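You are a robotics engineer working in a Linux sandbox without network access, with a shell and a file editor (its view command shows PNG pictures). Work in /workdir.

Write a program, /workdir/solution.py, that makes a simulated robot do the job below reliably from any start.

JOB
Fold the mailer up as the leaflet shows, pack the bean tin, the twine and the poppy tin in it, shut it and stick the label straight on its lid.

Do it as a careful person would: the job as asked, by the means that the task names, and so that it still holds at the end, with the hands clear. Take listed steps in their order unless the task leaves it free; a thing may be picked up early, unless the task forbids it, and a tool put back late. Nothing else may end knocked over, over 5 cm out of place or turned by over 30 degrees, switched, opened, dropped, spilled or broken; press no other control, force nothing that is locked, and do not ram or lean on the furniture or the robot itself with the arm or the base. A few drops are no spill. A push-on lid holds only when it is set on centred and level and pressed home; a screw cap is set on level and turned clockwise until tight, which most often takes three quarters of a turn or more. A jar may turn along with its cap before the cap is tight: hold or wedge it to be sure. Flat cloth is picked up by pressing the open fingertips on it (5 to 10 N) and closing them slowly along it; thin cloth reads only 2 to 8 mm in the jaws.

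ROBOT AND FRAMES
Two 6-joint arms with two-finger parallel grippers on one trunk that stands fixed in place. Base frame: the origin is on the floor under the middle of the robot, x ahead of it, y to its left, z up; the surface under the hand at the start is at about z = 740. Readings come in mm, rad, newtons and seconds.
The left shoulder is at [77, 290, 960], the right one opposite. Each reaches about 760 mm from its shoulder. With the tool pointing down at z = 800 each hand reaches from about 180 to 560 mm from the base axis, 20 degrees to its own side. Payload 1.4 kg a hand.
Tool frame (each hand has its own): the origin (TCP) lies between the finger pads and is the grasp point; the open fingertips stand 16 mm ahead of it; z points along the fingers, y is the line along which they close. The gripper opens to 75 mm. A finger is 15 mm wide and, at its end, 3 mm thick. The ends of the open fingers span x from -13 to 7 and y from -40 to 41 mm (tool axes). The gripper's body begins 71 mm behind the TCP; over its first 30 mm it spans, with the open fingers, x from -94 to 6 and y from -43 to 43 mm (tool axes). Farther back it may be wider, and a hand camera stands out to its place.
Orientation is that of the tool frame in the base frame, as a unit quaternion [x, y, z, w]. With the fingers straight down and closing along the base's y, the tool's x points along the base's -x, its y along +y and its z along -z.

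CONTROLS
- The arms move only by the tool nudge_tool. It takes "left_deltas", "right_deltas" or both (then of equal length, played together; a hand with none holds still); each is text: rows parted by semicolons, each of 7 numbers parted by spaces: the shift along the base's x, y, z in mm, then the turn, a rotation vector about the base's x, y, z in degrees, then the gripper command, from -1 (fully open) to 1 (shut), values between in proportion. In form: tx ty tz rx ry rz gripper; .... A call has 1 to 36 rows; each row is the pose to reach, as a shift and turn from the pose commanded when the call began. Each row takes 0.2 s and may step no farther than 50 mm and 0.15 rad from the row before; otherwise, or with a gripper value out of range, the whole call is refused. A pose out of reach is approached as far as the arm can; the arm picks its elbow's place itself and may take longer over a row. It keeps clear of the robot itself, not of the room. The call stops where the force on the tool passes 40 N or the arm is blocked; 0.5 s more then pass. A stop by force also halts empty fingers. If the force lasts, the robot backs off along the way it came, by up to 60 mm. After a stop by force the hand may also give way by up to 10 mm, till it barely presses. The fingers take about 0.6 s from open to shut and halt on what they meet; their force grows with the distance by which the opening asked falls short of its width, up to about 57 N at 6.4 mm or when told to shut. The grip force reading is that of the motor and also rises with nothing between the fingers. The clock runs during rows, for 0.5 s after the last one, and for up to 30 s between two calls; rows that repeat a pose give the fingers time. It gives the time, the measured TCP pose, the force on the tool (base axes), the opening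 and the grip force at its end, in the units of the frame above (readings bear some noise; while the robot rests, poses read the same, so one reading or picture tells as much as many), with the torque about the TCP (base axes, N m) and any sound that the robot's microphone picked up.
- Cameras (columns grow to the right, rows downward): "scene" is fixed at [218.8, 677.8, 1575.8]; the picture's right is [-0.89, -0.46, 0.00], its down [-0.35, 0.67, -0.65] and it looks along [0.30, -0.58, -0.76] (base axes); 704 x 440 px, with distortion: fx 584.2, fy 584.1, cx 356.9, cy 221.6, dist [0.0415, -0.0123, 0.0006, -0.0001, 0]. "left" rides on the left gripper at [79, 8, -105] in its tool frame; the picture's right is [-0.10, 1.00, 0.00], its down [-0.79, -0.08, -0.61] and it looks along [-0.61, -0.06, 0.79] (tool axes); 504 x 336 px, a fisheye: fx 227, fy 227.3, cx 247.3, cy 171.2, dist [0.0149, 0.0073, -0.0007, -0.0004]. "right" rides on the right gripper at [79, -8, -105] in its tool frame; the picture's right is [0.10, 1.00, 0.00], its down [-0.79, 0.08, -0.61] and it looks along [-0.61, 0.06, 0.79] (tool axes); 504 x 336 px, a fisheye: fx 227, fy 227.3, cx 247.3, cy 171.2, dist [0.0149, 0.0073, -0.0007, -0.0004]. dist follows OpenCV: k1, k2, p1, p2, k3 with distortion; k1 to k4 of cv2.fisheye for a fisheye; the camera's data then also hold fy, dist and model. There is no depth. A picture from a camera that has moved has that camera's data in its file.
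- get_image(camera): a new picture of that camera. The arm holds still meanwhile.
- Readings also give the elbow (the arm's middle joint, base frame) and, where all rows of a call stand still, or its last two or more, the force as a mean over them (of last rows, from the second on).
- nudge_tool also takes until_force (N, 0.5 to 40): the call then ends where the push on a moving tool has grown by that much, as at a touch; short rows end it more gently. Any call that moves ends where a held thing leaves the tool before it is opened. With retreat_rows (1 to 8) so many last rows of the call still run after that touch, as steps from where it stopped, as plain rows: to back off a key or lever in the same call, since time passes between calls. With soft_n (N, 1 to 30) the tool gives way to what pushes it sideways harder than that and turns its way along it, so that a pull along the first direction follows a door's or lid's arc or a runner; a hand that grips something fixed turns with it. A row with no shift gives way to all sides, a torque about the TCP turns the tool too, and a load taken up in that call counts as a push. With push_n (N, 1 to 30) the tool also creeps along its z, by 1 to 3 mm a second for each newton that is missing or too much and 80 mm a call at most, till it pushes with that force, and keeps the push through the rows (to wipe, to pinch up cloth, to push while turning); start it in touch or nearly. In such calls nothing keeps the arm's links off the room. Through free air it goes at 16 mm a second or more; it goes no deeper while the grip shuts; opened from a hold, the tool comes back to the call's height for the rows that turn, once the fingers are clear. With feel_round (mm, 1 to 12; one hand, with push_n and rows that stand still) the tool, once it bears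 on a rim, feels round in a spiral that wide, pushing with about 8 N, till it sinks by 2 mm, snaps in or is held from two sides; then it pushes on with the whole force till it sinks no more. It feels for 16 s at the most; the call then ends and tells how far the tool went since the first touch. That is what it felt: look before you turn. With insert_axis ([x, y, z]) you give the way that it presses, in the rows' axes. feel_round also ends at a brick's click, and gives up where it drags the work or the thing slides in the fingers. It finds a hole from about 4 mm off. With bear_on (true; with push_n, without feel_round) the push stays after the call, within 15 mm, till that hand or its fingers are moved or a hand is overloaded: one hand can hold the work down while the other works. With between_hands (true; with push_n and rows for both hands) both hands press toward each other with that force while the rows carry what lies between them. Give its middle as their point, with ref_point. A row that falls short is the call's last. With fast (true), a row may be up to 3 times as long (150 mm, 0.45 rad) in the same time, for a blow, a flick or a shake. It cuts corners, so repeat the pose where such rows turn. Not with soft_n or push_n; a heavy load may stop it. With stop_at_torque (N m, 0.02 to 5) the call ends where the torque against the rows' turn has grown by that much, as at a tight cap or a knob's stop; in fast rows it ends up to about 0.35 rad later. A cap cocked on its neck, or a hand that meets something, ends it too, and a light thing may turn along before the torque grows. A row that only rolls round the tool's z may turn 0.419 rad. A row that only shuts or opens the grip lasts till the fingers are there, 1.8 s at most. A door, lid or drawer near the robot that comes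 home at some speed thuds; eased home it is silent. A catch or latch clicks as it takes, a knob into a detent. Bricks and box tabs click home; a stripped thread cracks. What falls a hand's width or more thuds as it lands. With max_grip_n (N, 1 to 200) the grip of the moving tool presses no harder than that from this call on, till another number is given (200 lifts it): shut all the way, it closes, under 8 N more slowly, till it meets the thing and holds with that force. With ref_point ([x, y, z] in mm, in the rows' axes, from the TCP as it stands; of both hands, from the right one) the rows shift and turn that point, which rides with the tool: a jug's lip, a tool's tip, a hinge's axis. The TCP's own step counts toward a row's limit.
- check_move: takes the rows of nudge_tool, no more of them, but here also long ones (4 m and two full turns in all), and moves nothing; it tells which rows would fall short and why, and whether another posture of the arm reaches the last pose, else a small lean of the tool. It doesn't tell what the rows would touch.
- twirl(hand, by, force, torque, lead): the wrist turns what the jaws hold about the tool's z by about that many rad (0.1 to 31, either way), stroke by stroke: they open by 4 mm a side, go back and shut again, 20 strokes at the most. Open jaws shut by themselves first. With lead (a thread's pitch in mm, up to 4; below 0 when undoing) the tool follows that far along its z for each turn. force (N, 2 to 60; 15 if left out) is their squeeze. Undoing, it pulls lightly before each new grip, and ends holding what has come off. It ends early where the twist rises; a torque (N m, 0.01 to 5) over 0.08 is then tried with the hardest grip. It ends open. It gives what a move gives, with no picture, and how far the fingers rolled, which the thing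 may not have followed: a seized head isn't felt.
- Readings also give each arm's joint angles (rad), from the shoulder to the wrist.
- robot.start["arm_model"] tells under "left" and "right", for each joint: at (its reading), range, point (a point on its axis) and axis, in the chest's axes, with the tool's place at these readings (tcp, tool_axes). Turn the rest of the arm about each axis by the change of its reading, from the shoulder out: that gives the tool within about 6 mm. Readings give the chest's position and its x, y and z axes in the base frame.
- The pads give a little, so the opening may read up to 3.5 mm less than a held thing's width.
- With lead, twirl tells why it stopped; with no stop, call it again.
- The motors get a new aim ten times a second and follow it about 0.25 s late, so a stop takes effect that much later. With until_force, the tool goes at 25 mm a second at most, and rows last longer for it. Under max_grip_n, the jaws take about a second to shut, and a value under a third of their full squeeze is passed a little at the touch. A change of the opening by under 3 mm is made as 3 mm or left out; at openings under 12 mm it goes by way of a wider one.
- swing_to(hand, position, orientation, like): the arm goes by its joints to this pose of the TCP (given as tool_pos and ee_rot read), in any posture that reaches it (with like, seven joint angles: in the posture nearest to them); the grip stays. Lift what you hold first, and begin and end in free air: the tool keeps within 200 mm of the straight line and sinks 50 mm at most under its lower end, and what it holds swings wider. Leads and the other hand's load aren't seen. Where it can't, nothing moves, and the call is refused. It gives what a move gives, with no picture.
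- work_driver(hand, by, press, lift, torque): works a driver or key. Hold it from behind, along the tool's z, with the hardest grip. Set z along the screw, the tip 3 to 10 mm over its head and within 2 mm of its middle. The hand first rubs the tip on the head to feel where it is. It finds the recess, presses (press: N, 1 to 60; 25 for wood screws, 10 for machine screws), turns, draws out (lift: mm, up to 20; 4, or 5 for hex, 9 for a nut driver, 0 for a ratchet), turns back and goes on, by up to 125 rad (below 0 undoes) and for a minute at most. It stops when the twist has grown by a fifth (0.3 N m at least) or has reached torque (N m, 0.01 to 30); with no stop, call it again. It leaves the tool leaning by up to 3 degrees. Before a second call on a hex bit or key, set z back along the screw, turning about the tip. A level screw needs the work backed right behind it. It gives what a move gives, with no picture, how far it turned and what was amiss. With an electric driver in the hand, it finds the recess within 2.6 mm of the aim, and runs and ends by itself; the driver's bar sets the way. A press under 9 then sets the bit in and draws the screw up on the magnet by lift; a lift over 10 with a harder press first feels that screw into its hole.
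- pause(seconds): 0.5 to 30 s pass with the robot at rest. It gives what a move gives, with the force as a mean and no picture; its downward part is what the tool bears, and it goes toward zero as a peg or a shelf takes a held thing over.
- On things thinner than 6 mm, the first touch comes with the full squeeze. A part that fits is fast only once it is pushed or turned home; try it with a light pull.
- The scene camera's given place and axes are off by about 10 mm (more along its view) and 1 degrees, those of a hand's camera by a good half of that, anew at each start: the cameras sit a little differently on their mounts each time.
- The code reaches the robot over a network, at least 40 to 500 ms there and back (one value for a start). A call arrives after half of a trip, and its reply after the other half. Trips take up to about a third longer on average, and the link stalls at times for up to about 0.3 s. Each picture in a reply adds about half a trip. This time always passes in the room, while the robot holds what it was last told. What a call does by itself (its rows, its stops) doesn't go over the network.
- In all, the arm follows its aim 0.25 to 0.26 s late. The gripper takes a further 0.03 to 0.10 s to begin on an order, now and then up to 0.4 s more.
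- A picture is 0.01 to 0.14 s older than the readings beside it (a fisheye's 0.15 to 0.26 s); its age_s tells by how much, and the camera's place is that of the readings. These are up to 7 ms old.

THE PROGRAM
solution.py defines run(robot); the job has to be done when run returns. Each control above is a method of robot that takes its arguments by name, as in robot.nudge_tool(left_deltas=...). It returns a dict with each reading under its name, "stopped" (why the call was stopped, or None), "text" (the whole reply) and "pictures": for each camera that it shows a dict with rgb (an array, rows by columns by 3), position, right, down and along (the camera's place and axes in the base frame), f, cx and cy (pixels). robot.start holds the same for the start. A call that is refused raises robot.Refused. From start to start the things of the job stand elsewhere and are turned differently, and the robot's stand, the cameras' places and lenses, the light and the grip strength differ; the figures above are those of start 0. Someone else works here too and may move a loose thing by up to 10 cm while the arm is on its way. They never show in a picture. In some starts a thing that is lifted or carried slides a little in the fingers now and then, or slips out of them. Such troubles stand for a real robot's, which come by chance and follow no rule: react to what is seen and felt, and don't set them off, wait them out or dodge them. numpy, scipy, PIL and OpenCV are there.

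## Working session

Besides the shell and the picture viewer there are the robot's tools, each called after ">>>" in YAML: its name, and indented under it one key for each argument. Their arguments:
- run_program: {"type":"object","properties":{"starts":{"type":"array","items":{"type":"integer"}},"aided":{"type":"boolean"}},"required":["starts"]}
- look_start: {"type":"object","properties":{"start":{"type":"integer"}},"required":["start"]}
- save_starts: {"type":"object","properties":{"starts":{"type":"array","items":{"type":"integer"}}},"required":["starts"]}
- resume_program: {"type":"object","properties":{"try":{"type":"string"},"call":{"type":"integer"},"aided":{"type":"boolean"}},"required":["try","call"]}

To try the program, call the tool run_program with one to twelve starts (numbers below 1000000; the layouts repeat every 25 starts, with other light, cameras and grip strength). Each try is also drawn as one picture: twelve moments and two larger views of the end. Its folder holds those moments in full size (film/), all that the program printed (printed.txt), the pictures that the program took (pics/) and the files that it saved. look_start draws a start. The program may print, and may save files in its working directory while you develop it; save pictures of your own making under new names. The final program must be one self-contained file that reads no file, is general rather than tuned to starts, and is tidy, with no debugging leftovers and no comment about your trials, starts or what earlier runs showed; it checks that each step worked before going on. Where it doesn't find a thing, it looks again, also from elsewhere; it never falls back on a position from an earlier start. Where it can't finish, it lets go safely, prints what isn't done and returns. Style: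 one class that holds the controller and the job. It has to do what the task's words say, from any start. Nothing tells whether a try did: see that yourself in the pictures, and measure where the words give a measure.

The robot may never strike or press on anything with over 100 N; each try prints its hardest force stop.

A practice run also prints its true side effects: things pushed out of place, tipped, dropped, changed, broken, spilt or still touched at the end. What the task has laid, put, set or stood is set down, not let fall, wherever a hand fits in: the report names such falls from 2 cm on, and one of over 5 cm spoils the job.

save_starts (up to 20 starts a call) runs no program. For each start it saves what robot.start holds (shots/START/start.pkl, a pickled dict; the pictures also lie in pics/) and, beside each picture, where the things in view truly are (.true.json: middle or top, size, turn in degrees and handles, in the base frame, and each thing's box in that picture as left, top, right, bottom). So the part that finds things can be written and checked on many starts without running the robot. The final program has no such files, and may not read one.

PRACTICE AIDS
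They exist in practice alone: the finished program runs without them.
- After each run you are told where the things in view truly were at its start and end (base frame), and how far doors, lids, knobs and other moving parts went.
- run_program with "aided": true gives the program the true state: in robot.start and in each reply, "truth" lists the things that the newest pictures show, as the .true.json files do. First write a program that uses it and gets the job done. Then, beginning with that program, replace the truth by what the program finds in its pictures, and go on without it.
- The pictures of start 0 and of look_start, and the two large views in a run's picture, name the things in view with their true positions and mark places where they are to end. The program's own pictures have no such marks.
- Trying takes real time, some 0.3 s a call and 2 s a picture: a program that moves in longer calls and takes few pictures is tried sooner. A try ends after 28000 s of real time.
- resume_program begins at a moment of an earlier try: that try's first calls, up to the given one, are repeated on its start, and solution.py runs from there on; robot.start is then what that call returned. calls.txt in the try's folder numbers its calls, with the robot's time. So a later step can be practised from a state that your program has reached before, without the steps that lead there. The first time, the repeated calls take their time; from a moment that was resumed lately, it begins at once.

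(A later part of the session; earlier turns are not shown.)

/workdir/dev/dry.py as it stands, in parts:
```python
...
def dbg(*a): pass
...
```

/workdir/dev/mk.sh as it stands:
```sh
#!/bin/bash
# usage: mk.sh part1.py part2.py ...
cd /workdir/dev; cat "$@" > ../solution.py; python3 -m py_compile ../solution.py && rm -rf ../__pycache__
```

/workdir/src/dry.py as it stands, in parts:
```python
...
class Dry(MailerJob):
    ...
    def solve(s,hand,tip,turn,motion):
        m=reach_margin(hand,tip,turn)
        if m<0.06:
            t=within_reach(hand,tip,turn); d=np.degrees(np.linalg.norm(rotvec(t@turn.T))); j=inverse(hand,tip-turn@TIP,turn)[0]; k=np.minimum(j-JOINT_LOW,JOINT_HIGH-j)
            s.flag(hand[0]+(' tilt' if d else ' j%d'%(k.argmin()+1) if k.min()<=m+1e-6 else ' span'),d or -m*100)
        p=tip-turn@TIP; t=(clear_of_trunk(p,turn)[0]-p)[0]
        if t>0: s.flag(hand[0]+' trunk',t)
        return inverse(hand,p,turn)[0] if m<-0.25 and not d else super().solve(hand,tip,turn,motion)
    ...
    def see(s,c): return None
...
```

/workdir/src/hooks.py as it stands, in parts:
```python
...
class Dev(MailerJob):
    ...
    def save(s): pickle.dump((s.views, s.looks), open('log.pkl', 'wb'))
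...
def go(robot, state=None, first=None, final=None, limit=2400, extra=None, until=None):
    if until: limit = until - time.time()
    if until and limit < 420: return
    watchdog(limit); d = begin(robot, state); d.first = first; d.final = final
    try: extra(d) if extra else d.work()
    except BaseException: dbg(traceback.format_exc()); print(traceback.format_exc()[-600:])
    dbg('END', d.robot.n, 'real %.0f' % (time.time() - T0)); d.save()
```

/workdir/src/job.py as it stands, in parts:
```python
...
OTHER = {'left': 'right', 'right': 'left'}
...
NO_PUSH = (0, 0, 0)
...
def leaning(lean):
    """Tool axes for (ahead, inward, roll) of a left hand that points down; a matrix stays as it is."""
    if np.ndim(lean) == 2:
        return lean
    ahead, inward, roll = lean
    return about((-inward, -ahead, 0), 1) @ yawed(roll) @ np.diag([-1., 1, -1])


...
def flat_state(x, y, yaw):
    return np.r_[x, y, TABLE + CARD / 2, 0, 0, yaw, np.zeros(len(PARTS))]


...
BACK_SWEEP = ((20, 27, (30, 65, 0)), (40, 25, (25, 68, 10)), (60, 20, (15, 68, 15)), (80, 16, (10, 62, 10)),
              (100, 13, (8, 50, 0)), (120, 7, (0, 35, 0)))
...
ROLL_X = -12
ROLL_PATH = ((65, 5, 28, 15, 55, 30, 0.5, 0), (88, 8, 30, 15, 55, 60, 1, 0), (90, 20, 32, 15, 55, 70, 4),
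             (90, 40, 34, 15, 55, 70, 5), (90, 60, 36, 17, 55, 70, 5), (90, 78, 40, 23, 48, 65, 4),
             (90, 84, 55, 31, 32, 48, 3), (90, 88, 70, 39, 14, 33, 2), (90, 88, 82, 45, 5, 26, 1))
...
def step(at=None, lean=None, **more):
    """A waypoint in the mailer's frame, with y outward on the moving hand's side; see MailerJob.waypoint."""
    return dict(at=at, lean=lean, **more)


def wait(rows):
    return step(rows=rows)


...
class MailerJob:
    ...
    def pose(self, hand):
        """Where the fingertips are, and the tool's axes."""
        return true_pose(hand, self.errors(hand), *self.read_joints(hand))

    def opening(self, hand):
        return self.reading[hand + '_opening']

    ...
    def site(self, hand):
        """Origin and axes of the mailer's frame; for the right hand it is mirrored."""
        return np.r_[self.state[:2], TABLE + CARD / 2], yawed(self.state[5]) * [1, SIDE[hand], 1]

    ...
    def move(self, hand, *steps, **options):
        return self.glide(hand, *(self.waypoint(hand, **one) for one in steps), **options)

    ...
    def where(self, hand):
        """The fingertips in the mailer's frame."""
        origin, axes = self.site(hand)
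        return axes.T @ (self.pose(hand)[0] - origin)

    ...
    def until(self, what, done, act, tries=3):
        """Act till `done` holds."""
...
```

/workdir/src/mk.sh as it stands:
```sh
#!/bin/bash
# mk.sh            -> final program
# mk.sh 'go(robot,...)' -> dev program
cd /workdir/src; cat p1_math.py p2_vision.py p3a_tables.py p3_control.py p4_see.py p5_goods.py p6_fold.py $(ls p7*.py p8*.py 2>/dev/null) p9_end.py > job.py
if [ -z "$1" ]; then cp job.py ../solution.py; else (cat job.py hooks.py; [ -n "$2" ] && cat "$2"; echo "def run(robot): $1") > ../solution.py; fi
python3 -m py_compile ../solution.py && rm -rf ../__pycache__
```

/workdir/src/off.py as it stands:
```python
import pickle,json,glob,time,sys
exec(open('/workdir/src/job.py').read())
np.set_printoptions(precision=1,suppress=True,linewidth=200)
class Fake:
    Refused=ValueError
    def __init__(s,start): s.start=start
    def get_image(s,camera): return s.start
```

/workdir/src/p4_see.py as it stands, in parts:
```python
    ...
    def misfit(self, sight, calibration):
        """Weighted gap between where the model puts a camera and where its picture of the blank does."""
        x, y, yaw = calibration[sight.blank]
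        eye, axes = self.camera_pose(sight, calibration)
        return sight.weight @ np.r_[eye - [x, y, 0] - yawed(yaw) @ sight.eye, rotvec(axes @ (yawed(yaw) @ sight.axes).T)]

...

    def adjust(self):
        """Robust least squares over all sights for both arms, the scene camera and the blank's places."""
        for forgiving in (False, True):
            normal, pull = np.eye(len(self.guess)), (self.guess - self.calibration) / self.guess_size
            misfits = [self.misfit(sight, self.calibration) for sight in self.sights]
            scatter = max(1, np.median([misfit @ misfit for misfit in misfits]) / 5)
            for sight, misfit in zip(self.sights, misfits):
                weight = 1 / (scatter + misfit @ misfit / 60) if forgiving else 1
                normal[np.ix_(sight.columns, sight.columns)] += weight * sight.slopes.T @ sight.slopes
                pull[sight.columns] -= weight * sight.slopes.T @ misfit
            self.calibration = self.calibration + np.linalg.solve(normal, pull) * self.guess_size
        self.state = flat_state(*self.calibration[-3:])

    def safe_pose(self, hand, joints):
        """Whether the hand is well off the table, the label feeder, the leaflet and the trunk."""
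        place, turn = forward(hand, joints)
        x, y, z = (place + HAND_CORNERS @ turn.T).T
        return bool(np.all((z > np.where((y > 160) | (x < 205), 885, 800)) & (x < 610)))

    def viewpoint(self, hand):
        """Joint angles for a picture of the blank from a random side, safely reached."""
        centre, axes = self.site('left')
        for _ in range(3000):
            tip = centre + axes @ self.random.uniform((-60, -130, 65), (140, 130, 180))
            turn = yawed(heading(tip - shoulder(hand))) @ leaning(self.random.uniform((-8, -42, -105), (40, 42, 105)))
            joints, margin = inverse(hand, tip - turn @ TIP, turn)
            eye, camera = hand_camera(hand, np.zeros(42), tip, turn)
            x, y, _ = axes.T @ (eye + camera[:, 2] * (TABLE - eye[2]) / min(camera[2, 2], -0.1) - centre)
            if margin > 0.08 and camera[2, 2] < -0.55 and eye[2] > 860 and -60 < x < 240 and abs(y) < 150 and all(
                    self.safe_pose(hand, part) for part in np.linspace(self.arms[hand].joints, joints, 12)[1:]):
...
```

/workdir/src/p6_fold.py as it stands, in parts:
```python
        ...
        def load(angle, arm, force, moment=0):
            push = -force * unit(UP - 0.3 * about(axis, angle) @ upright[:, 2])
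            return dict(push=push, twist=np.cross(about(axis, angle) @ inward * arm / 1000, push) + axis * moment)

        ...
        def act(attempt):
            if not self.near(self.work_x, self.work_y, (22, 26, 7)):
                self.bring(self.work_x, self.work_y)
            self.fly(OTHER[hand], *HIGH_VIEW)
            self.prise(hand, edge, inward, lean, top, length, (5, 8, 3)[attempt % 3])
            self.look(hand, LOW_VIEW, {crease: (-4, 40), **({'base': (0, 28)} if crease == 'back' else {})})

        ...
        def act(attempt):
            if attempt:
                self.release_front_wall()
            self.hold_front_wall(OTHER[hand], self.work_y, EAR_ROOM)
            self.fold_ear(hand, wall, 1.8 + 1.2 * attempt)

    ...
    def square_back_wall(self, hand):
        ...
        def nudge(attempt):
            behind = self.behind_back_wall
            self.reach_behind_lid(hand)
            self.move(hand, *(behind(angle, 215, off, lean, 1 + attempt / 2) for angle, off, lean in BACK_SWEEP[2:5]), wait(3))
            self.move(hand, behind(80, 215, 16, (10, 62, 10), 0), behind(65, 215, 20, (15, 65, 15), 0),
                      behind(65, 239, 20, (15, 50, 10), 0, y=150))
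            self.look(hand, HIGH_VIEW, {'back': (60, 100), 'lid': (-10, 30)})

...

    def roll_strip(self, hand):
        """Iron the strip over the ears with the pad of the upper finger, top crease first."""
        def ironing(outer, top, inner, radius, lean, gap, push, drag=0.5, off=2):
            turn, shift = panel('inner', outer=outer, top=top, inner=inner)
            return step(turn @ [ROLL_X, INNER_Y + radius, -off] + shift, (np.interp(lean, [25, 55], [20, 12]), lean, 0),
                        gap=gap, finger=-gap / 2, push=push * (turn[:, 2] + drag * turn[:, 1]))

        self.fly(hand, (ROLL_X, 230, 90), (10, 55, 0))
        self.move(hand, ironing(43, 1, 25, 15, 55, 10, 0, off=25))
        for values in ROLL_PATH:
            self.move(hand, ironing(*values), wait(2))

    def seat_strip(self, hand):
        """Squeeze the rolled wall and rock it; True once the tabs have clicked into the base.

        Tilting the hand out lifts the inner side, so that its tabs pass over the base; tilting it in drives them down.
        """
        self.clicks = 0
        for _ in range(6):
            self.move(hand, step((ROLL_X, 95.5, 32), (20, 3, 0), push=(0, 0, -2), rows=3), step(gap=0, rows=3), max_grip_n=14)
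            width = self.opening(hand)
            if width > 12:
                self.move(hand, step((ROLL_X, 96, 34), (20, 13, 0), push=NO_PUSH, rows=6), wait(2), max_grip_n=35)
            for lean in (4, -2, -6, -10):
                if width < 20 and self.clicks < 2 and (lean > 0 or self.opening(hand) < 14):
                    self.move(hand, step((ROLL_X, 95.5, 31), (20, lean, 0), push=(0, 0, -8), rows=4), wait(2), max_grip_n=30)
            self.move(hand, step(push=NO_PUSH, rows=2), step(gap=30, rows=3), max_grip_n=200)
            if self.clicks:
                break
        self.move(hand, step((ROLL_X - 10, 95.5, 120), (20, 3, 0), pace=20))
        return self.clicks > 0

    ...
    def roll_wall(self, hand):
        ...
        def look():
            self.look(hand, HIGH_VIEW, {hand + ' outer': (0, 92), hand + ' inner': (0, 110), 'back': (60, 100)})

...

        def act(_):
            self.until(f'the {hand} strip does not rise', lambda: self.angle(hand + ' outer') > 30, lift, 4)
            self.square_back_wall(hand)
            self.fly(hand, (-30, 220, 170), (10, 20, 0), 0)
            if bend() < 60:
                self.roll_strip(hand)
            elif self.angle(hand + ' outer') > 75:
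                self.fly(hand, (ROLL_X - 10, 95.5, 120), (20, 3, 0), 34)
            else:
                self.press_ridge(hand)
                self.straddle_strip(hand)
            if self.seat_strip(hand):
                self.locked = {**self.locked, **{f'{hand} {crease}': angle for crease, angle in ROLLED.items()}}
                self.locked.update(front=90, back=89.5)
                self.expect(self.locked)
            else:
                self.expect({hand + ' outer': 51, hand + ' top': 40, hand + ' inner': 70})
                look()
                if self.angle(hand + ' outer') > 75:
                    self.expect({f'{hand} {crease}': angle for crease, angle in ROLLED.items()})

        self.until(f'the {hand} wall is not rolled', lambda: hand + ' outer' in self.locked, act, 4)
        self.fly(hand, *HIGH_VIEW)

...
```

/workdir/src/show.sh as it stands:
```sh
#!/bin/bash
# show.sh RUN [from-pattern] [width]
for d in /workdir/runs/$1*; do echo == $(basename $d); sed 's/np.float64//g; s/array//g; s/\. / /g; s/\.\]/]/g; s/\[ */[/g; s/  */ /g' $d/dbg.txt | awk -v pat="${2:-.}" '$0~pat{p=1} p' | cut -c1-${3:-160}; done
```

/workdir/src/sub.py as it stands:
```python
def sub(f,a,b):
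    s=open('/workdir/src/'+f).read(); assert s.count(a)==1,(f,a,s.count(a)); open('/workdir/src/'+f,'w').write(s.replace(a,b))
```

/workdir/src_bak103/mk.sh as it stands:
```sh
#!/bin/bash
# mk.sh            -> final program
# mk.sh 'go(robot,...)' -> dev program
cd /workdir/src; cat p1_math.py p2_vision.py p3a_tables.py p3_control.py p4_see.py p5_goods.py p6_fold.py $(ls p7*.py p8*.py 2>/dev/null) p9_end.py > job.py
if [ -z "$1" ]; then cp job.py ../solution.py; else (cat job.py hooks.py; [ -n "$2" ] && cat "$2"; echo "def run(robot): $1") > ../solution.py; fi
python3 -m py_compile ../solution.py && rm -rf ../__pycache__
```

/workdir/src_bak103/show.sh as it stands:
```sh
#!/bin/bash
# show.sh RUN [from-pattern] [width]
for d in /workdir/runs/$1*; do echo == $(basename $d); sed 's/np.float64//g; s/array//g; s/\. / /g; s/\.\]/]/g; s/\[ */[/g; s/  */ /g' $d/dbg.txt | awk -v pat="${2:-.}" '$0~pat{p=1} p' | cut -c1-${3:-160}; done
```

View /tmp/m.png

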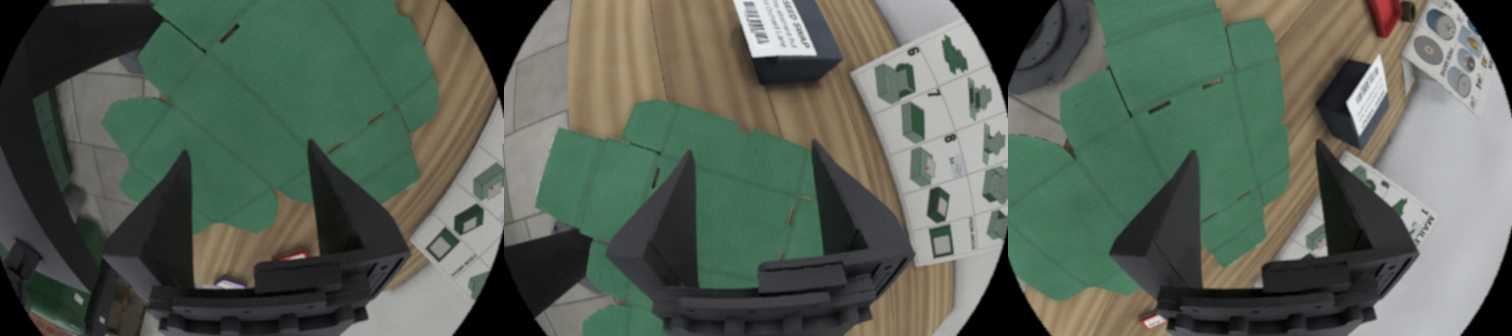

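```bash
cd /workdir/src; cat > /tmp/e3.py <<'E'
exec(open('/workdir/src/sub.py').read())
s=open('/workdir/src/p4_see.py').read()
a=s.index("    def adjust(self):"); b=s.index("    def safe_pose")
s=s[:a]+'''    def adjust(self):
        """Robust least squares over all sights for both arms, the scene camera and the blank's places.

        A sight that the others contradict is left out.
        """
        def solution():
            weighted = slopes * weights[:, None, None]
            cover = np.linalg.inv(np.eye(len(self.guess)) + np.tensordot(weighted, slopes, ((0, 1), (0, 1))))
            return cover @ ((self.guess - self.calibration) / self.guess_size - np.tensordot(misfits, weighted)), cover

        slopes, weights = np.zeros((len(self.sights), 6, len(self.guess))), np.ones(len(self.sights))
        for rows, sight in zip(slopes, self.sights):
            rows[:, sight.columns] = sight.slopes
        misfits = np.array([self.misfit(sight, self.calibration) for sight in self.sights])
        for _ in range(5):
            change, cover = solution()
            discord = [weight and rest @ np.linalg.solve(np.eye(6) - rows @ cover @ rows.T, rest)
                       for weight, rows, rest in zip(weights, slopes, misfits + slopes @ change)]
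            if max(discord) < 150:
                break
            weights[np.argmax(discord)] = 0
        self.calibration = self.calibration + change * self.guess_size
        misfits = np.array([self.misfit(sight, self.calibration) for sight in self.sights])
        sizes = np.sum(misfits ** 2, 1)
        weights /= max(1, np.median(sizes) / 5) + sizes / 60
        self.calibration = self.calibration + solution()[0] * self.guess_size
        self.state = flat_state(*self.calibration[-3:])

'''+s[b:]
open('/workdir/src/p4_see.py','w').write(s)
E
python3 /tmp/e3.py; ./mk.sh; python3 - <<'E'
exec(open('/workdir/src/off.py').read())
for run,c in (('103_start15',74),('103_start15',224),('103_start14','prepare'),('099_start1001','prepare'),('096_start28','prepare')):
    d=pickle.load(open(f'/workdir/runs/{run}/st/{c}.pkl','rb')); j=MailerJob.__new__(MailerJob); j.__dict__.update(d); old=j.calibration.copy(); t=time.time(); j.adjust(); j.adjust()
    print(run,[int(np.sum(j.misfit(k,j.calibration)**2)/6) for k in j.sights if k.camera=='left'], 'change', np.abs((j.calibration-old)/j.guess_size).max().round(2),'%.2f s'%(time.time()-t))
E
cat > t1.py <<'E'
Dev.detail=('roll_strip',)
_play=Dev.play
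def play2(s,hand,plan,**o):
    ok=_play(s,hand,plan,**o)
    if any(f.name=='roll_strip' for f in traceback.extract_stack()) and not s.reviving:
        h=OTHER[hand]; dbg('      holder',np.round(s.site(hand)[1].T@(s.pose(h)[0]-s.arms[h].goal[0])),'F',np.round(s.site(hand)[1].T@s.reading[hand+'_force']))
    return ok
Dev.play=play2
def roll12(d):
    d.hold_x=388; m=d.move
    def mv(*a,**k):
        r=m(*a,**k); d.see('scene'); d.see('left'); return r
    d.move=mv; d.roll_strip('right')
def main(robot,until):
    if robot.start['time']>1: go(robot,'103_start12/355',extra=roll12,limit=900)
    else: go(robot,until=until)
E
./mk.sh "main(robot,$(( $(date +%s) + 9000 )))" t1.py; python3 dry.py | head -4
```

```text
103_start15 [1, 1401, 1, 0, 306, 1, 1, 1, 2, 1] change 2.91 0.08 s
103_start15 [1, 1177, 2, 2, 252, 1, 5, 4, 1, 1, 2, 1, 1, 0, 0, 0, 4, 0, 0, 0, 0, 0, 6] change 1.02 0.09 s
103_start14 [0, 0, 0, 0, 1, 0, 0, 0, 0, 0, 0, 1, 0, 0, 1, 0, 1, 0, 0, 0, 0, 0, 1] change 0.0 0.14 s
099_start1001 [0, 0, 6, 1, 0, 1, 1, 0, 1, 0, 154, 0, 0, 1, 0, 0, 0, 0, 0, 1, 1, 0, 0] change 0.89 0.09 s
096_start28 [1, 1, 1, 6, 1, 0, 0, 2, 1, 13, 11, 1, 0, 1, 3, 1, 0, 2, 1, 1, 1, 0, 3] change 0.0 0.11 s
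(361, -40, 0) 365 3765 fold_front_wall r trunk 0; swing_lid_shut l tilt 1
(380, 0, 0) 365 3769 prise r tilt 1; swing_lid_shut l tilt 1
(380, -60, 3) 365 3765 swing_lid_shut l tilt 1
(400, -30, 3) 365 3770 prise r tilt 3; prise r j4 0; prise r span 0; rise l tilt 1; reach_behind_lid r span 0; reach_behind_lid r tilt 1; fold_back_wall r span 0; swing_lid_shut l tilt 1
```

>>> resume_program:
  try: "103_start12"
  call: 355
  aided: true

```text
start 12: the program ran to its end; ended at 893 s after 1 calls; force stops 0; side effects: seed box front is still touched; picture: runs/105_start12/film.png
truly, at the start (base frame, mm): mailer middle [410.0, -110.0, 741.0], turned -88.0 degrees; bean tin middle [542.0, -328.0, 748.0], turned 78.0 degrees; mailer inside top [414.0, -110.0, 743.0], turned -88.0 degrees; twine middle [484.0, -429.0, 749.0], turned -5.0 degrees; poppy tin middle [294.0, -391.0, 748.0], turned -119.0 degrees; label middle [453.0, 305.0, 815.0], turned -69.0 degrees; mailer left front ear middle [309.0, 8.0, 741.0], turned to 0.0 degrees (shut 90.0, open 0.0); mailer right inner wall middle [419.0, -324.0, 742.0], turned to 0.0 degrees (shut 90.0, open 0.0); mailer right wall top middle [417.0, -285.0, 741.0], turned to 0.0 degrees (shut 90.0, open 0.0); mailer right front ear middle [318.0, -237.0, 741.0], turned to -0.0 degrees (shut 90.0, open 0.0); mailer right outer wall middle [415.0, -245.0, 741.0], turned to 0.0 degrees (shut 90.0, open 0.0); mailer front wall middle [312.0, -114.0, 741.0], turned to 0.0 degrees (shut 90.0, open 0.0); mailer left outer wall middle [405.0, 24.0, 742.0], turned to 0.0 degrees (shut 90.0, open 0.0); mailer left wall top middle [403.0, 64.0, 742.0], turned to 0.0 degrees (shut 90.0, open 0.0); mailer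 left inner wall middle [402.0, 103.0, 742.0], turned to 0.0 degrees (shut 90.0, open 0.0); mailer right back ear middle [512.0, -229.0, 741.0], turned to 0.0 degrees (shut 90.0, open 0.0)
truly, at the end (base frame, mm): mailer middle [393.0, -63.0, 742.0], turned -93.0 degrees; bean tin middle [542.0, -328.0, 748.0], turned 78.0 degrees; mailer inside top [397.0, -63.0, 743.0], turned -93.0 degrees; twine middle [484.0, -429.0, 749.0], turned -5.0 degrees; poppy tin middle [294.0, -391.0, 748.0], turned -119.0 degrees; label middle [453.0, 305.0, 815.0], turned -69.0 degrees; mailer left front ear middle [363.0, 33.0, 777.0], turned to 90.5 degrees (shut 90.0, open 0.0); mailer front wall middle [331.0, -60.0, 778.0], turned to 88.9 degrees (shut 90.0, open 0.0); mailer right inner wall middle [384.0, -233.0, 829.0], turned to 23.9 degrees (shut 90.0, open 0.0); mailer left back ear middle [431.0, 27.0, 776.0], turned to 94.9 degrees (shut 90.0, open 0.0); mailer right wall top middle [385.0, -217.0, 794.0], turned to 1.4 degrees (shut 90.0, open 0.0); mailer left outer wall middle [400.0, 72.0, 742.0], turned to 0.5 degrees (shut 90.0, open 0.0); mailer left wall top middle [402.0, 111.0, 742.0], turned to -1.3 degrees (shut 90.0, open 0.0); mailer back wall middle [453.0, -66.0, 778.0], turned to 91.6 degrees (shut 90.0, open 0.0); mailer right outer wall middle [387.0, -188.0, 767.0], turned to 43.0 degrees (shut 90.0, open 0.0); mailer left lid wing middle [455.0, 48.0, 874.0], turned to 0.0 degrees (shut 90.0, open 0.0)
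truly, parts that move: mailer left front ear turns from 90 (shut) to 0 (open) degrees: 0 at the start, 0 to 156.7 on the way, 90.5 at the end; mailer right inner wall turns from 90 (shut) to 0 (open) degrees: 0 at the start, 0 to 52 on the way, 23.9 at the end; mailer right wall top turns from 90 (shut) to 0 (open) degrees: 0 at the start, -1.2 to 9.7 on the way, 1.4 at the end; mailer right front ear turns from 90 (shut) to 0 (open) degrees: -0 at the start, -0 to 156.9 on the way, 90.8 at the end; mailer right outer wall turns from 90 (shut) to 0 (open) degrees: 0 at the start, 0 to 88.9 on the way, 43 at the end; mailer front wall turns from 90 (shut) to 0 (open) degrees: 0 at the start, 0 to 126.7 on the way, 88.9 at the end; mailer left outer wall turns from 90 (shut) to 0 (open) degrees: 0 at the start, -1 to 0.6 on the way, 0.5 at the end; mailer left wall top turns from 90 (shut) to 0 (open) degrees: 0 at the start, -5.4 to 0.9 on the way, -1.3 at the end
 plan, **o); s.keep(); tag = [f.name for f in traceback.extract_stack() if f.name not in ('play', 'glide', 'move', 'sweep', 'travel', 'fly', '<lambda>', '<genexpr>', 'insist', 'play2')][-1]
                                        ~~~~~~^^
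  File "solution.py", line 2233, in keep
    s.calls = s.robot.n; os.makedirs('st', exist_ok=True); pickle.dump(s.__getstate__(), open(f'st/{name or s.calls}.pkl', 'wb'))
                                                           ~~~~~~~~~~~^^^^^^^^^^^^^^^^^^^^^^^^^^^^^^^^^^^^^^^^^^^^^^^^^^^^^^^^^^^
AttributeError: Can't get local object 'roll12.<locals>.mv'
```

```bash
cd /workdir/src; ./show.sh 104 . 200
```

```text
== 104*sed: can't read /workdir/runs/104*/dbg.txt: No such file or directory
```

```bash
cd /workdir/src; python3 - <<'E'
s=open('t1.py').read()
a=s.index('def roll12'); b=s.index('def main')
s=s[:a]+'''def roll12(d):
    d.hold_x=388
    def mv(s,*a,**k):
        r=MailerJob.move(s,*a,**k); d.see('scene'); d.see('left'); return r
    Dev.move=mv; d.roll_strip('right')
'''+s[b:]
open('t1.py','w').write(s)
E
./mk.sh "main(robot,$(( $(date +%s) + 9000 )))" t1.py
```

```text
(no output)
```

>>> resume_program:
  try: "103_start12"
  call: 355
  aided: true

```text
start 12: the program ran to its end; ended at 930 s after 32 calls; force stops 1, the hardest at 40 N; side effects: seed box front is still touched; seed box right roll is still touched; picture: runs/106_start12/film.png
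truly, at the start (base frame, mm): mailer middle [410.0, -110.0, 741.0], turned -88.0 degrees; bean tin middle [542.0, -328.0, 748.0], turned 78.0 degrees; mailer inside top [414.0, -110.0, 743.0], turned -88.0 degrees; twine middle [484.0, -429.0, 749.0], turned -5.0 degrees; poppy tin middle [294.0, -391.0, 748.0], turned -119.0 degrees; label middle [453.0, 305.0, 815.0], turned -69.0 degrees; mailer left front ear middle [309.0, 8.0, 741.0], turned to 0.0 degrees (shut 90.0, open 0.0); mailer right inner wall middle [419.0, -324.0, 742.0], turned to 0.0 degrees (shut 90.0, open 0.0); mailer right wall top middle [417.0, -285.0, 741.0], turned to 0.0 degrees (shut 90.0, open 0.0); mailer right front ear middle [318.0, -237.0, 741.0], turned to -0.0 degrees (shut 90.0, open 0.0); mailer right outer wall middle [415.0, -245.0, 741.0], turned to 0.0 degrees (shut 90.0, open 0.0); mailer front wall middle [312.0, -114.0, 741.0], turned to 0.0 degrees (shut 90.0, open 0.0); mailer left outer wall middle [405.0, 24.0, 742.0], turned to 0.0 degrees (shut 90.0, open 0.0); mailer left wall top middle [403.0, 64.0, 742.0], turned to 0.0 degrees (shut 90.0, open 0.0); mailer left inner wall middle [402.0, 103.0, 742.0], turned to 0.0 degrees (shut 90.0, open 0.0); mailer right back ear middle [512.0, -229.0, 741.0], turned to 0.0 degrees (shut 90.0, open 0.0)
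truly, at the end (base frame, mm): mailer middle [401.0, -41.0, 741.0], turned -89.0 degrees; bean tin middle [542.0, -328.0, 748.0], turned 78.0 degrees; mailer inside top [405.0, -41.0, 743.0], turned -89.0 degrees; twine middle [484.0, -429.0, 749.0], turned -5.0 degrees; poppy tin middle [294.0, -391.0, 748.0], turned -119.0 degrees; label middle [453.0, 305.0, 815.0], turned -69.0 degrees; mailer right wall top middle [403.0, -135.0, 815.0], turned to 80.5 degrees (shut 90.0, open 0.0); mailer left front ear middle [364.0, 53.0, 777.0], turned to 90.4 degrees (shut 90.0, open 0.0); mailer right front ear middle [368.0, -131.0, 777.0], turned to 102.9 degrees (shut 90.0, open 0.0); mailer right outer wall middle [403.0, -139.0, 778.0], turned to 90.7 degrees (shut 90.0, open 0.0); mailer right inner wall middle [402.0, -96.0, 820.0], turned to 2.0 degrees (shut 90.0, open 0.0); mailer front wall middle [339.0, -43.0, 778.0], turned to 88.6 degrees (shut 90.0, open 0.0); mailer right back ear middle [441.0, -133.0, 779.0], turned to 94.2 degrees (shut 90.0, open 0.0); mailer left back ear middle [437.0, 52.0, 779.0], turned to 94.9 degrees (shut 90.0, open 0.0); mailer left outer wall middle [398.0, 94.0, 742.0], turned to 0.3 degrees (shut 90.0, open 0.0); mailer right lid wing middle [479.0, -154.0, 874.0], turned to -1.1 degrees (shut 90.0, open 0.0)
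truly, parts that move: mailer left front ear turns from 90 (shut) to 0 (open) degrees: 0 at the start, 0 to 90.5 on the way, 90.4 at the end; mailer right inner wall turns from 90 (shut) to 0 (open) degrees: 0 at the start, -2.3 to 23.9 on the way, 2 at the end; mailer right wall top turns from 90 (shut) to 0 (open) degrees: 0 at the start, -5.5 to 88.2 on the way, 80.5 at the end; mailer right front ear turns from 90 (shut) to 0 (open) degrees: -0 at the start, -0 to 116.9 on the way, 102.9 at the end; mailer right outer wall turns from 90 (shut) to 0 (open) degrees: 0 at the start, 0 to 91.1 on the way, 90.7 at the end; mailer front wall turns from 90 (shut) to 0 (open) degrees: 0 at the start, 0 to 89 on the way, 88.6 at the end; mailer left outer wall turns from 90 (shut) to 0 (open) degrees: 0 at the start, 0 to 0.5 on the way, 0.3 at the end; mailer left wall top turns from 90 (shut) to 0 (open) degrees: 0 at the start, -1.3 to 0 on the way, -1.3 at the end
```

```bash
cd /workdir/src; ./show.sh 106 . 200
```

```text
== 106_start12
356 roll_strip r [-7 235 93] err [5 5 3] op 10 
 holder [-2 -1 -3] F [2 1 -5]
 holder [-2 -1 -3] F [0 1 3]
360 mv r [-11 144 74] err [0 3 -2] op 30 Rinner=-2 Rtop=-6 Router=70
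 holder [-1 -1 -3] F [4 6 -4]
363 mv r [-11 113 59] err [-1 2 -9] op 60 Rtop=1 Router=89 back=84 x=388 y=-49
 holder [-0 -8 -3] F [1 3 3]
366 mv r [-10 112 54] err [-1 6 -7] op 70 Rtop=7 Rfe=96 Rinner=3
 holder [-0 -8 -3] F [1 7 6]
369 mv r [-9 109 53] err [-0 8 -3] op 70 Rtop=12 Router=91 Rfe=114 Rbe=97
 holder [-0 -9 -3] F [-1 13 11]
372 mv r [-7 107 51] err [1 10 3] op 70 Rtop=15 Rfe=117 y=-46 yaw=1
 holder [0 -11 -3] F [-2 13 14]
375 mv r [-3 101 55] err [6 9 14] op 65 x=391 y=-39
 holder [1 -17 -3] F [1 16 9]
378 mv r [-5 94 63] err [5 3 24] op 48 Rtop=86 y=-37
 holder [2 -19 -3] F [-2 14 16]
381 mv r [-6 90 67] err [5 -2 33] op 33 Rtop=88
 holder [2 -19 -3] F [-13 15 31]
 >> 384 ['stopped in row 3 (right hand): the force on the tool passed its limit at 40 N (the readings are from after the stop); the commanded pose is now the measured one']
385 press_again l [-58 74 45] err [2 18 -3] op 3 F [-1 3 16] Rtop=80 Rfe=104 Rbe=94
 holder [2 -18 -3] F [2 -0 7]
END 387 real 106
```

```bash
cd /workdir/runs/106_start12/pics; python3 - <<'E'
from PIL import Image
import glob
f=sorted(glob.glob('*_left.png')); g=sorted(glob.glob('*_scene.png')); print(f,g)
W=Image.new('RGB',(1512,672))
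for k,i in enumerate((2,3,5)):
    W.paste(Image.open(f[i]),(504*k,0)); W.paste(Image.open(g[i]).crop((200,60,515,270)).resize((504,336)),(504*k,336))
W.save('/tmp/m.png')
E
```

```text
['415_left.png', '418_left.png', '421_left.png', '424_left.png', '427_left.png', '430_left.png', '433_left.png', '436_left.png', '439_left.png', '443_left.png'] ['414_scene.png', '417_scene.png', '420_scene.png', '423_scene.png', '426_scene.png', '429_scene.png', '432_scene.png', '435_scene.png', '438_scene.png', '442_scene.png']
```

View /tmp/m.png

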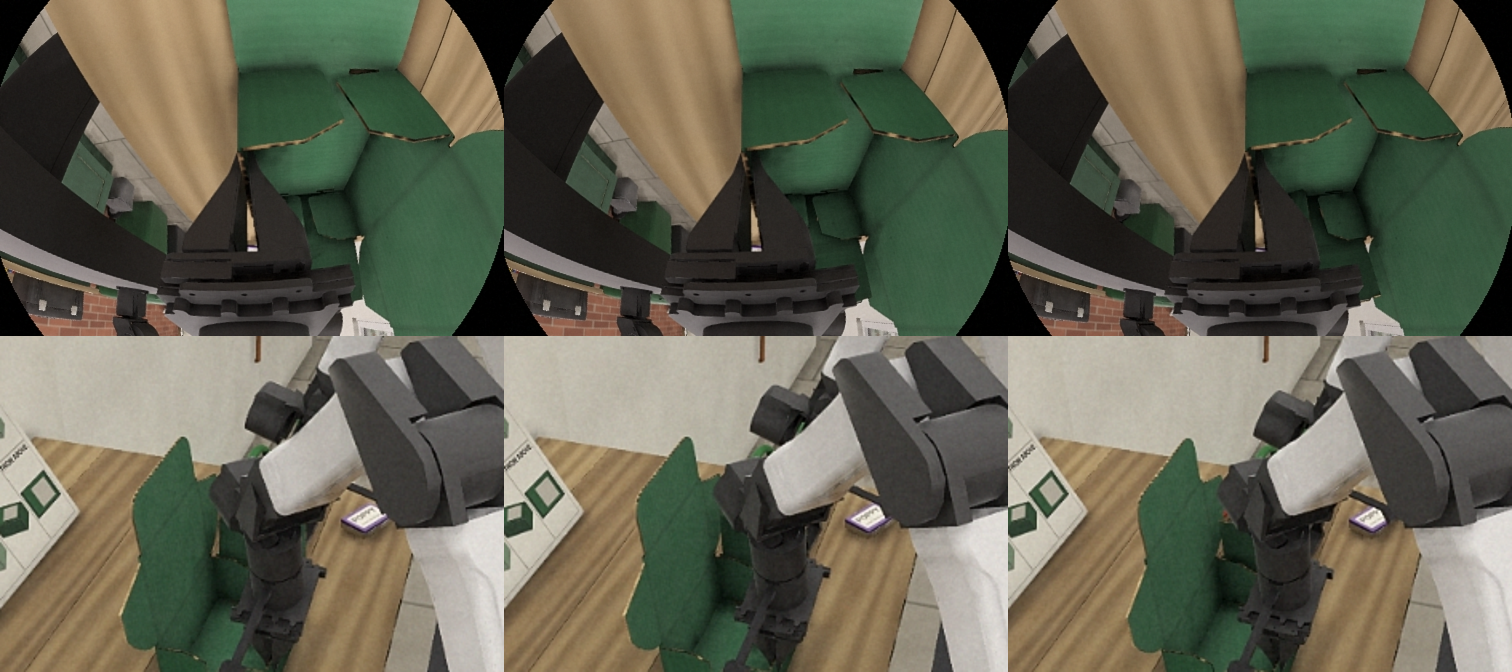

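```bash
cd /workdir/runs; cat > /workdir/src/x17.py <<'E'
import re,glob
for f in sorted(glob.glob('/workdir/runs/09[469]*/dbg.txt')+glob.glob('/workdir/runs/103*/dbg.txt')):
    v={}; out=[]
    for l in open(f):
        if 'LOOK' in l: l=l.split('|')[-1]
        b=dict(v); v.update({k:int(x) for k,x in re.findall(r'(\w+)=(-?\d+)',l)})
        m=re.match(r'\d+ roll_strip (\w) .*err \[(.*?)\] op (2\d)',l)
        if m:
            H=m[1].upper(); out.append('%s b%d>%d l%d dy%d e[%s] t%d i%d'%(H,b.get('back',0),v.get('back',0),b.get('lid',0),v.get('y',0)-b.get('y',0),' '.join(m[2].replace('.','').split()),v.get(H+'top',0),v.get(H+'inner',0)))
    print(f[14:-8],' | '.join(out))
E
python3 /workdir/src/x17.py
```

```text
094_start0 R b89>89 l1 dy0 e[-0 -8 2] t1 i61 | L b89>89 l1 dy0 e[2 -10 4] t98 i62
094_start1 R b87>87 l2 dy0 e[0 -6 1] t98 i63 | L b87>87 l2 dy0 e[2 -10 4] t98 i62
094_start10 R b86>86 l1 dy0 e[1 -6 0] t98 i65 | L b88>88 l1 dy0 e[2 -8 2] t98 i62
094_start11 
094_start4 R b87>87 l2 dy0 e[-2 -7 0] t98 i64 | L b88>88 l2 dy0 e[3 -9 3] t98 i64
094_start5 R b90>90 l1 dy0 e[-2 -6 1] t98 i63 | L b90>90 l1 dy0 e[1 -9 4] t98 i60
094_start6 R b86>86 l2 dy0 e[1 -5 2] t98 i63 | L b88>88 l2 dy0 e[2 -10 5] t98 i60
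094_start9 R b89>89 l1 dy0 e[-1 -9 1] t98 i64 | L b89>89 l1 dy0 e[-1 -8 5] t98 i60
096_start27 R b89>89 l1 dy0 e[-1 -9 2] t1 i63 | L b89>89 l1 dy0 e[3 -11 5] t98 i60
096_start28 R b88>88 l1 dy0 e[-0 -8 1] t98 i62 | L b88>88 l1 dy0 e[1 -10 4] t98 i62
096_start30 R b88>88 l1 dy0 e[-2 -7 0] t98 i64 | L b88>88 l1 dy0 e[3 -14 5] t1 i64
096_start31 
096_start32 R b87>87 l1 dy0 e[-1 -7 1] t98 i63 | L b87>87 l1 dy0 e[3 -10 4] t98 i61
096_start33 R b87>85 l1 dy0 e[0 -8 2] t92 i68 | L b88>88 l1 dy0 e[1 -12 3] t98 i63
096_start35 
096_start36 R b88>88 l1 dy0 e[-1 -6 1] t98 i63 | L b88>88 l1 dy0 e[0 -9 2] t98 i63
099_start1001 R b88>88 l1 dy0 e[0 -6 1] t98 i63 | L b88>88 l1 dy0 e[3 -11 5] t98 i61
099_start1008 R b89>89 l1 dy0 e[2 -6 0] t1 i64 | L b89>89 l1 dy0 e[1 -7 2] t98 i62
099_start29 R b87>87 l2 dy0 e[-2 -11 1] t98 i64 | L b87>87 l2 dy0 e[0 -9 3] t98 i62
099_start31 
099_start35 R b85>85 l1 dy0 e[-1 -7 0] t94 i67 | L b88>88 l1 dy0 e[1 -7 2] t98 i62
099_start57 
099_start59 R b92>90 l1 dy0 e[0 -9 2] t98 i64 | L b90>90 l1 dy0 e[-1 -8 4] t98 i60
099_start60 
103_start12 
103_start13 R b86>86 l1 dy0 e[-1 -7 1] t97 i66 | L b88>88 l1 dy0 e[1 -9 4] t98 i61
103_start14 R b92>90 l1 dy0 e[1 -10 1] t98 i64 | L b88>88 l-1 dy-8 e[-2 31 -1] t-1 i7 | L b88>88 l-1 dy-2 e[-5 38 -1] t1 i6
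103_start15 R b92>87 l1 dy0 e[5 -12 4] t98 i64 | L b89>89 l1 dy0 e[-1 -8 3] t98 i61
103_start16 R b88>88 l1 dy0 e[-2 -7 -1] t98 i64 | L b88>88 l1 dy0 e[0 -8 2] t98 i64
103_start17 R b90>90 l1 dy-2 e[-1 -7 2] t98 i62 | L b90>90 l1 dy0 e[1 -8 3] t98 i62
103_start57 R b90>90 l1 dy0 e[-1 -6 1] t98 i63 | L b90>90 l1 dy0 e[1 -8 3] t98 i62
103_start60 R b90>90 l1 dy0 e[1 -8 3] t98 i62 | L b90>90 l1 dy0 e[-0 -4 1] t98 i63
```

```bash
cd /workdir/src; cat > /tmp/e4.py <<'E'
exec(open('/workdir/src/sub.py').read())
sub('p6_fold.py','''    def roll_strip(self, hand):
        """Iron the strip over the ears with the pad of the upper finger, top crease first."""''','''    def roll_strip(self, hand, slack):
        """Iron the strip over the ears with the pad of the upper finger, top crease first.

        If it snags and pushes the holding hand away by more than `slack`, back off and give False.
        """''')
sub('p6_fold.py','''        for values in ROLL_PATH:
            self.move(hand, ironing(*values), wait(2))
''','''        held = self.pose(self.holder)[0]
        for values in ROLL_PATH:
            if not self.move(hand, ironing(*values), wait(2)) or np.linalg.norm(self.pose(self.holder)[0] - held) > slack:
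                self.move(hand, step(self.where(hand) - 110 * leaning(self.arms[hand].lean)[:, 2], push=NO_PUSH))
                return False
        return True
''')
sub('p6_fold.py','''            width = self.opening(hand)
            if width > 12:''','''            width = self.opening(hand)
            if width < 2 or self.where(hand)[2] > 52:
                self.move(hand, step(self.where(hand), push=NO_PUSH, gap=30, rows=4), max_grip_n=200)
                break
            if width > 12:''')
sub('p6_fold.py','''        def act(_):
            self.until(f'the {hand} strip does not rise\'''','''        def act(attempt):
            self.until(f'the {hand} strip does not rise\'''')
sub('p6_fold.py','''                self.roll_strip(hand)
''','''                if not self.roll_strip(hand, 5.5 + 3 * attempt):
                    return look()
''')
sub('p6_fold.py',"lambda: hand + ' outer' in self.locked, act, 4)","lambda: hand + ' outer' in self.locked, act, 5)")
sub('p6_fold.py','''            self.move(hand, *(behind(angle, 215, off, lean, 1 + attempt / 2) for angle, off, lean in BACK_SWEEP[2:5]), wait(3))
''','''            self.move(hand, *(behind(angle, 215, off, lean) for angle, off, lean in BACK_SWEEP[2:4]),
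                      behind(90 + 4 * attempt, 215, 14.5, (9, 56, 5), 1 + attempt / 2), wait(3))
''')
s=open('t1.py').read()
a=s.index('def roll12'); b=s.index('def main')
s=s[:a]+'''def roll12(d):
    d.hold_x=388; d.move('right',step((ROLL_X,230,90),(10,55,0))); d.roll_wall('right')
'''+s[b:]
open('t1.py','w').write(s)
E
python3 /tmp/e4.py; ./mk.sh "main(robot,$(( $(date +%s) + 9000 )))" t1.py
```

```text
(no output)
```

>>> resume_program:
  try: "103_start12"
  call: 355
  aided: true

```text
start 12: the program ran to its end; ended at 992 s after 42 calls; force stops 0; side effects: seed box front is still touched; picture: runs/107_start12/film.png
truly, at the start (base frame, mm): mailer middle [410.0, -110.0, 741.0], turned -88.0 degrees; bean tin middle [542.0, -328.0, 748.0], turned 78.0 degrees; mailer inside top [414.0, -110.0, 743.0], turned -88.0 degrees; twine middle [484.0, -429.0, 749.0], turned -5.0 degrees; poppy tin middle [294.0, -391.0, 748.0], turned -119.0 degrees; label middle [453.0, 305.0, 815.0], turned -69.0 degrees; mailer left front ear middle [309.0, 8.0, 741.0], turned to 0.0 degrees (shut 90.0, open 0.0); mailer right inner wall middle [419.0, -324.0, 742.0], turned to 0.0 degrees (shut 90.0, open 0.0); mailer right wall top middle [417.0, -285.0, 741.0], turned to 0.0 degrees (shut 90.0, open 0.0); mailer right front ear middle [318.0, -237.0, 741.0], turned to -0.0 degrees (shut 90.0, open 0.0); mailer right outer wall middle [415.0, -245.0, 741.0], turned to 0.0 degrees (shut 90.0, open 0.0); mailer front wall middle [312.0, -114.0, 741.0], turned to 0.0 degrees (shut 90.0, open 0.0); mailer left outer wall middle [405.0, 24.0, 742.0], turned to 0.0 degrees (shut 90.0, open 0.0); mailer left wall top middle [403.0, 64.0, 742.0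], turned to 0.0 degrees (shut 90.0, open 0.0); mailer left inner wall middle [402.0, 103.0, 742.0], turned to 0.0 degrees (shut 90.0, open 0.0); mailer right back ear middle [512.0, -229.0, 741.0], turned to 0.0 degrees (shut 90.0, open 0.0)
truly, at the end (base frame, mm): mailer middle [398.0, -65.0, 742.0], turned -91.0 degrees; bean tin middle [542.0, -328.0, 748.0], turned 78.0 degrees; mailer inside top [402.0, -65.0, 743.0], turned -91.0 degrees; poppy tin middle [294.0, -391.0, 748.0], turned -119.0 degrees; label middle [453.0, 305.0, 815.0], turned -69.0 degrees; mailer left front ear middle [365.0, 31.0, 777.0], turned to 90.4 degrees (shut 90.0, open 0.0); mailer front wall middle [335.0, -63.0, 778.0], turned to 88.4 degrees (shut 90.0, open 0.0); mailer left back ear middle [434.0, 27.0, 777.0], turned to 94.8 degrees (shut 90.0, open 0.0); mailer left outer wall middle [401.0, 70.0, 742.0], turned to 0.4 degrees (shut 90.0, open 0.0); mailer left wall top middle [402.0, 110.0, 742.0], turned to -1.3 degrees (shut 90.0, open 0.0); mailer back wall middle [459.0, -66.0, 778.0], turned to 90.2 degrees (shut 90.0, open 0.0); mailer left lid wing middle [462.0, 48.0, 875.0], turned to 0.0 degrees (shut 90.0, open 0.0); mailer lid middle [459.0, -66.0, 875.0], turned to -0.5 degrees (shut 90.0, open 0.0); mailer right front ear middle [361.0, -159.0, 777.0], turned to 89.6 degrees (shut 90.0, open 0.0); mailer left inner wall middle [403.0, 149.0, 750.0], turned to 13.1 degrees (shut 90.0, open 0.0); mailer right inner wall middle [396.0, -156.0, 780.0], turned to 98.5 degrees (shut 90.0, open 0.0)
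truly, parts that move: mailer left front ear turns from 90 (shut) to 0 (open) degrees: 0 at the start, 0 to 90.5 on the way, 90.4 at the end; mailer right inner wall turns from 90 (shut) to 0 (open) degrees: 0 at the start, -1.2 to 109.9 on the way, 98.5 at the end; mailer right wall top turns from 90 (shut) to 0 (open) degrees: 0 at the start, -5.5 to 99.4 on the way, 80.8 at the end; mailer right front ear turns from 90 (shut) to 0 (open) degrees: -0 at the start, -0 to 90.8 on the way, 89.6 at the end; mailer right outer wall turns from 90 (shut) to 0 (open) degrees: 0 at the start, 0 to 90.4 on the way, 89.7 at the end; mailer front wall turns from 90 (shut) to 0 (open) degrees: 0 at the start, 0 to 89.2 on the way, 88.4 at the end; mailer left outer wall turns from 90 (shut) to 0 (open) degrees: 0 at the start, 0 to 0.5 on the way, 0.4 at the end; mailer left wall top turns from 90 (shut) to 0 (open) degrees: 0 at the start, -1.3 to 0 on the way, -1.3 at the end
```

```bash
cd /workdir/src; ./show.sh 107 . 200
```

```text
== 107_start12
358 roll_strip r [-11 230 86] err [1 -0 -4] op 0 
 holder [-2 -1 -3] F [-5 -4 1]
359 roll_strip r [-15 187 54] err [-3 -2 -1] op 10 
 holder [-2 -1 -3] F [1 2 3]
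360 roll_strip r [-12 144 74] err [-1 4 -2] op 30 Rinner=-1 Rtop=-6 Router=70
 holder [-2 -1 -3] F [5 7 -3]
361 roll_strip r [-11 115 59] err [-2 5 -9] op 60 Rtop=1 Router=88 back=84 x=388 y=-48
 holder [0 -8 -3] F [1 2 3]
362 roll_strip r [-29 205 118] err [1 0 -2] op 60 Rinner=1 Router=45
 holder [0 -8 -3] F [-1 -1 -5]
366 LOOK r 447 0.81 Router=45 Rinner=0 back=83 | off: Lbe+7 x-2 y+2 | 
369 nudge r [70 57 217] err [-6 -5 2] op 0 back=92
374 LOOK r 410 0.85 back=91 lid=1 | off: Lbe+7 x-2 y+2 | 
376 roll_strip r [-11 233 84] err [1 3 -6] op 0 
 holder [1 -8 -3] F [-5 -4 2]
377 roll_strip r [-15 189 53] err [-3 -0 -2] op 10 
 holder [1 -8 -3] F [-0 2 4]
378 roll_strip r [-12 141 74] err [-1 0 -1] op 30 Router=71
 holder [1 -8 -3] F [5 5 -4]
379 roll_strip r [-7 115 67] err [2 4 -1] op 60 Rtop=9 Router=90 Rinner=13
 holder [1 -8 -3] F [1 5 4]
380 roll_strip r [-7 108 62] err [2 2 1] op 70 Rtop=27 Rinner=25 Rwing=-2
 holder [1 -8 -3] F [1 7 7]
381 roll_strip r [-9 99 54] err [-0 -2 -2] op 70 Rtop=59
 holder [1 -8 -3] F [2 4 7]
382 roll_strip r [-11 96 43] err [-2 -0 -5] op 70 Rtop=83
 holder [1 -8 -3] F [2 3 6]
383 roll_strip r [-12 95 39] err [-3 2 -3] op 66 Rtop=99
 holder [1 -8 -3] F [6 2 -0]
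384 roll_strip r [-15 90 39] err [-5 -1 0] op 49 Rinner=36
 holder [1 -8 -3] F [4 -1 -0]
385 roll_strip r [-15 87 35] err [-4 -4 1] op 32 Rinner=51
 holder [1 -8 -3] F [-5 0 2]
386 roll_strip r [-14 88 29] err [-2 -7 1] op 26 Rinner=61
 holder [1 -8 -3] F [-6 3 4]
387 seat_strip r [-14 90 32] err [-2 -6 -0] op 23 Rinner=64 Rbe=90
388 seat_strip r [-13 95 34] err [-1 -1 0] op 15 Rinner=100 Rtop=73
389 seat_strip r [-11 96 35] err [1 -0 1] op 30 back=90
390 seat_strip r [-19 95 28] err [-7 -1 -4] op 15 
391 seat_strip r [-17 106 30] err [-5 10 -4] op 13 Rinner=110 Rtop=67 y=-60
392 seat_strip r [-19 107 26] err [-7 12 -5] op 9 F [-5 5 8] Rinner=106 Rtop=74
393 seat_strip r [-19 108 26] err [-7 13 -5] op 9 F [-6 10 9] Rinner=102 Rtop=78
 >> 394 ['heard: click, click']
394 seat_strip r [-19 108 26] err [-7 13 -5] op 12 F [-9 13 9] Rinner=100 Rtop=81
395 seat_strip r [-17 101 29] err [-5 6 -2] op 30 
END 397 real 270
```

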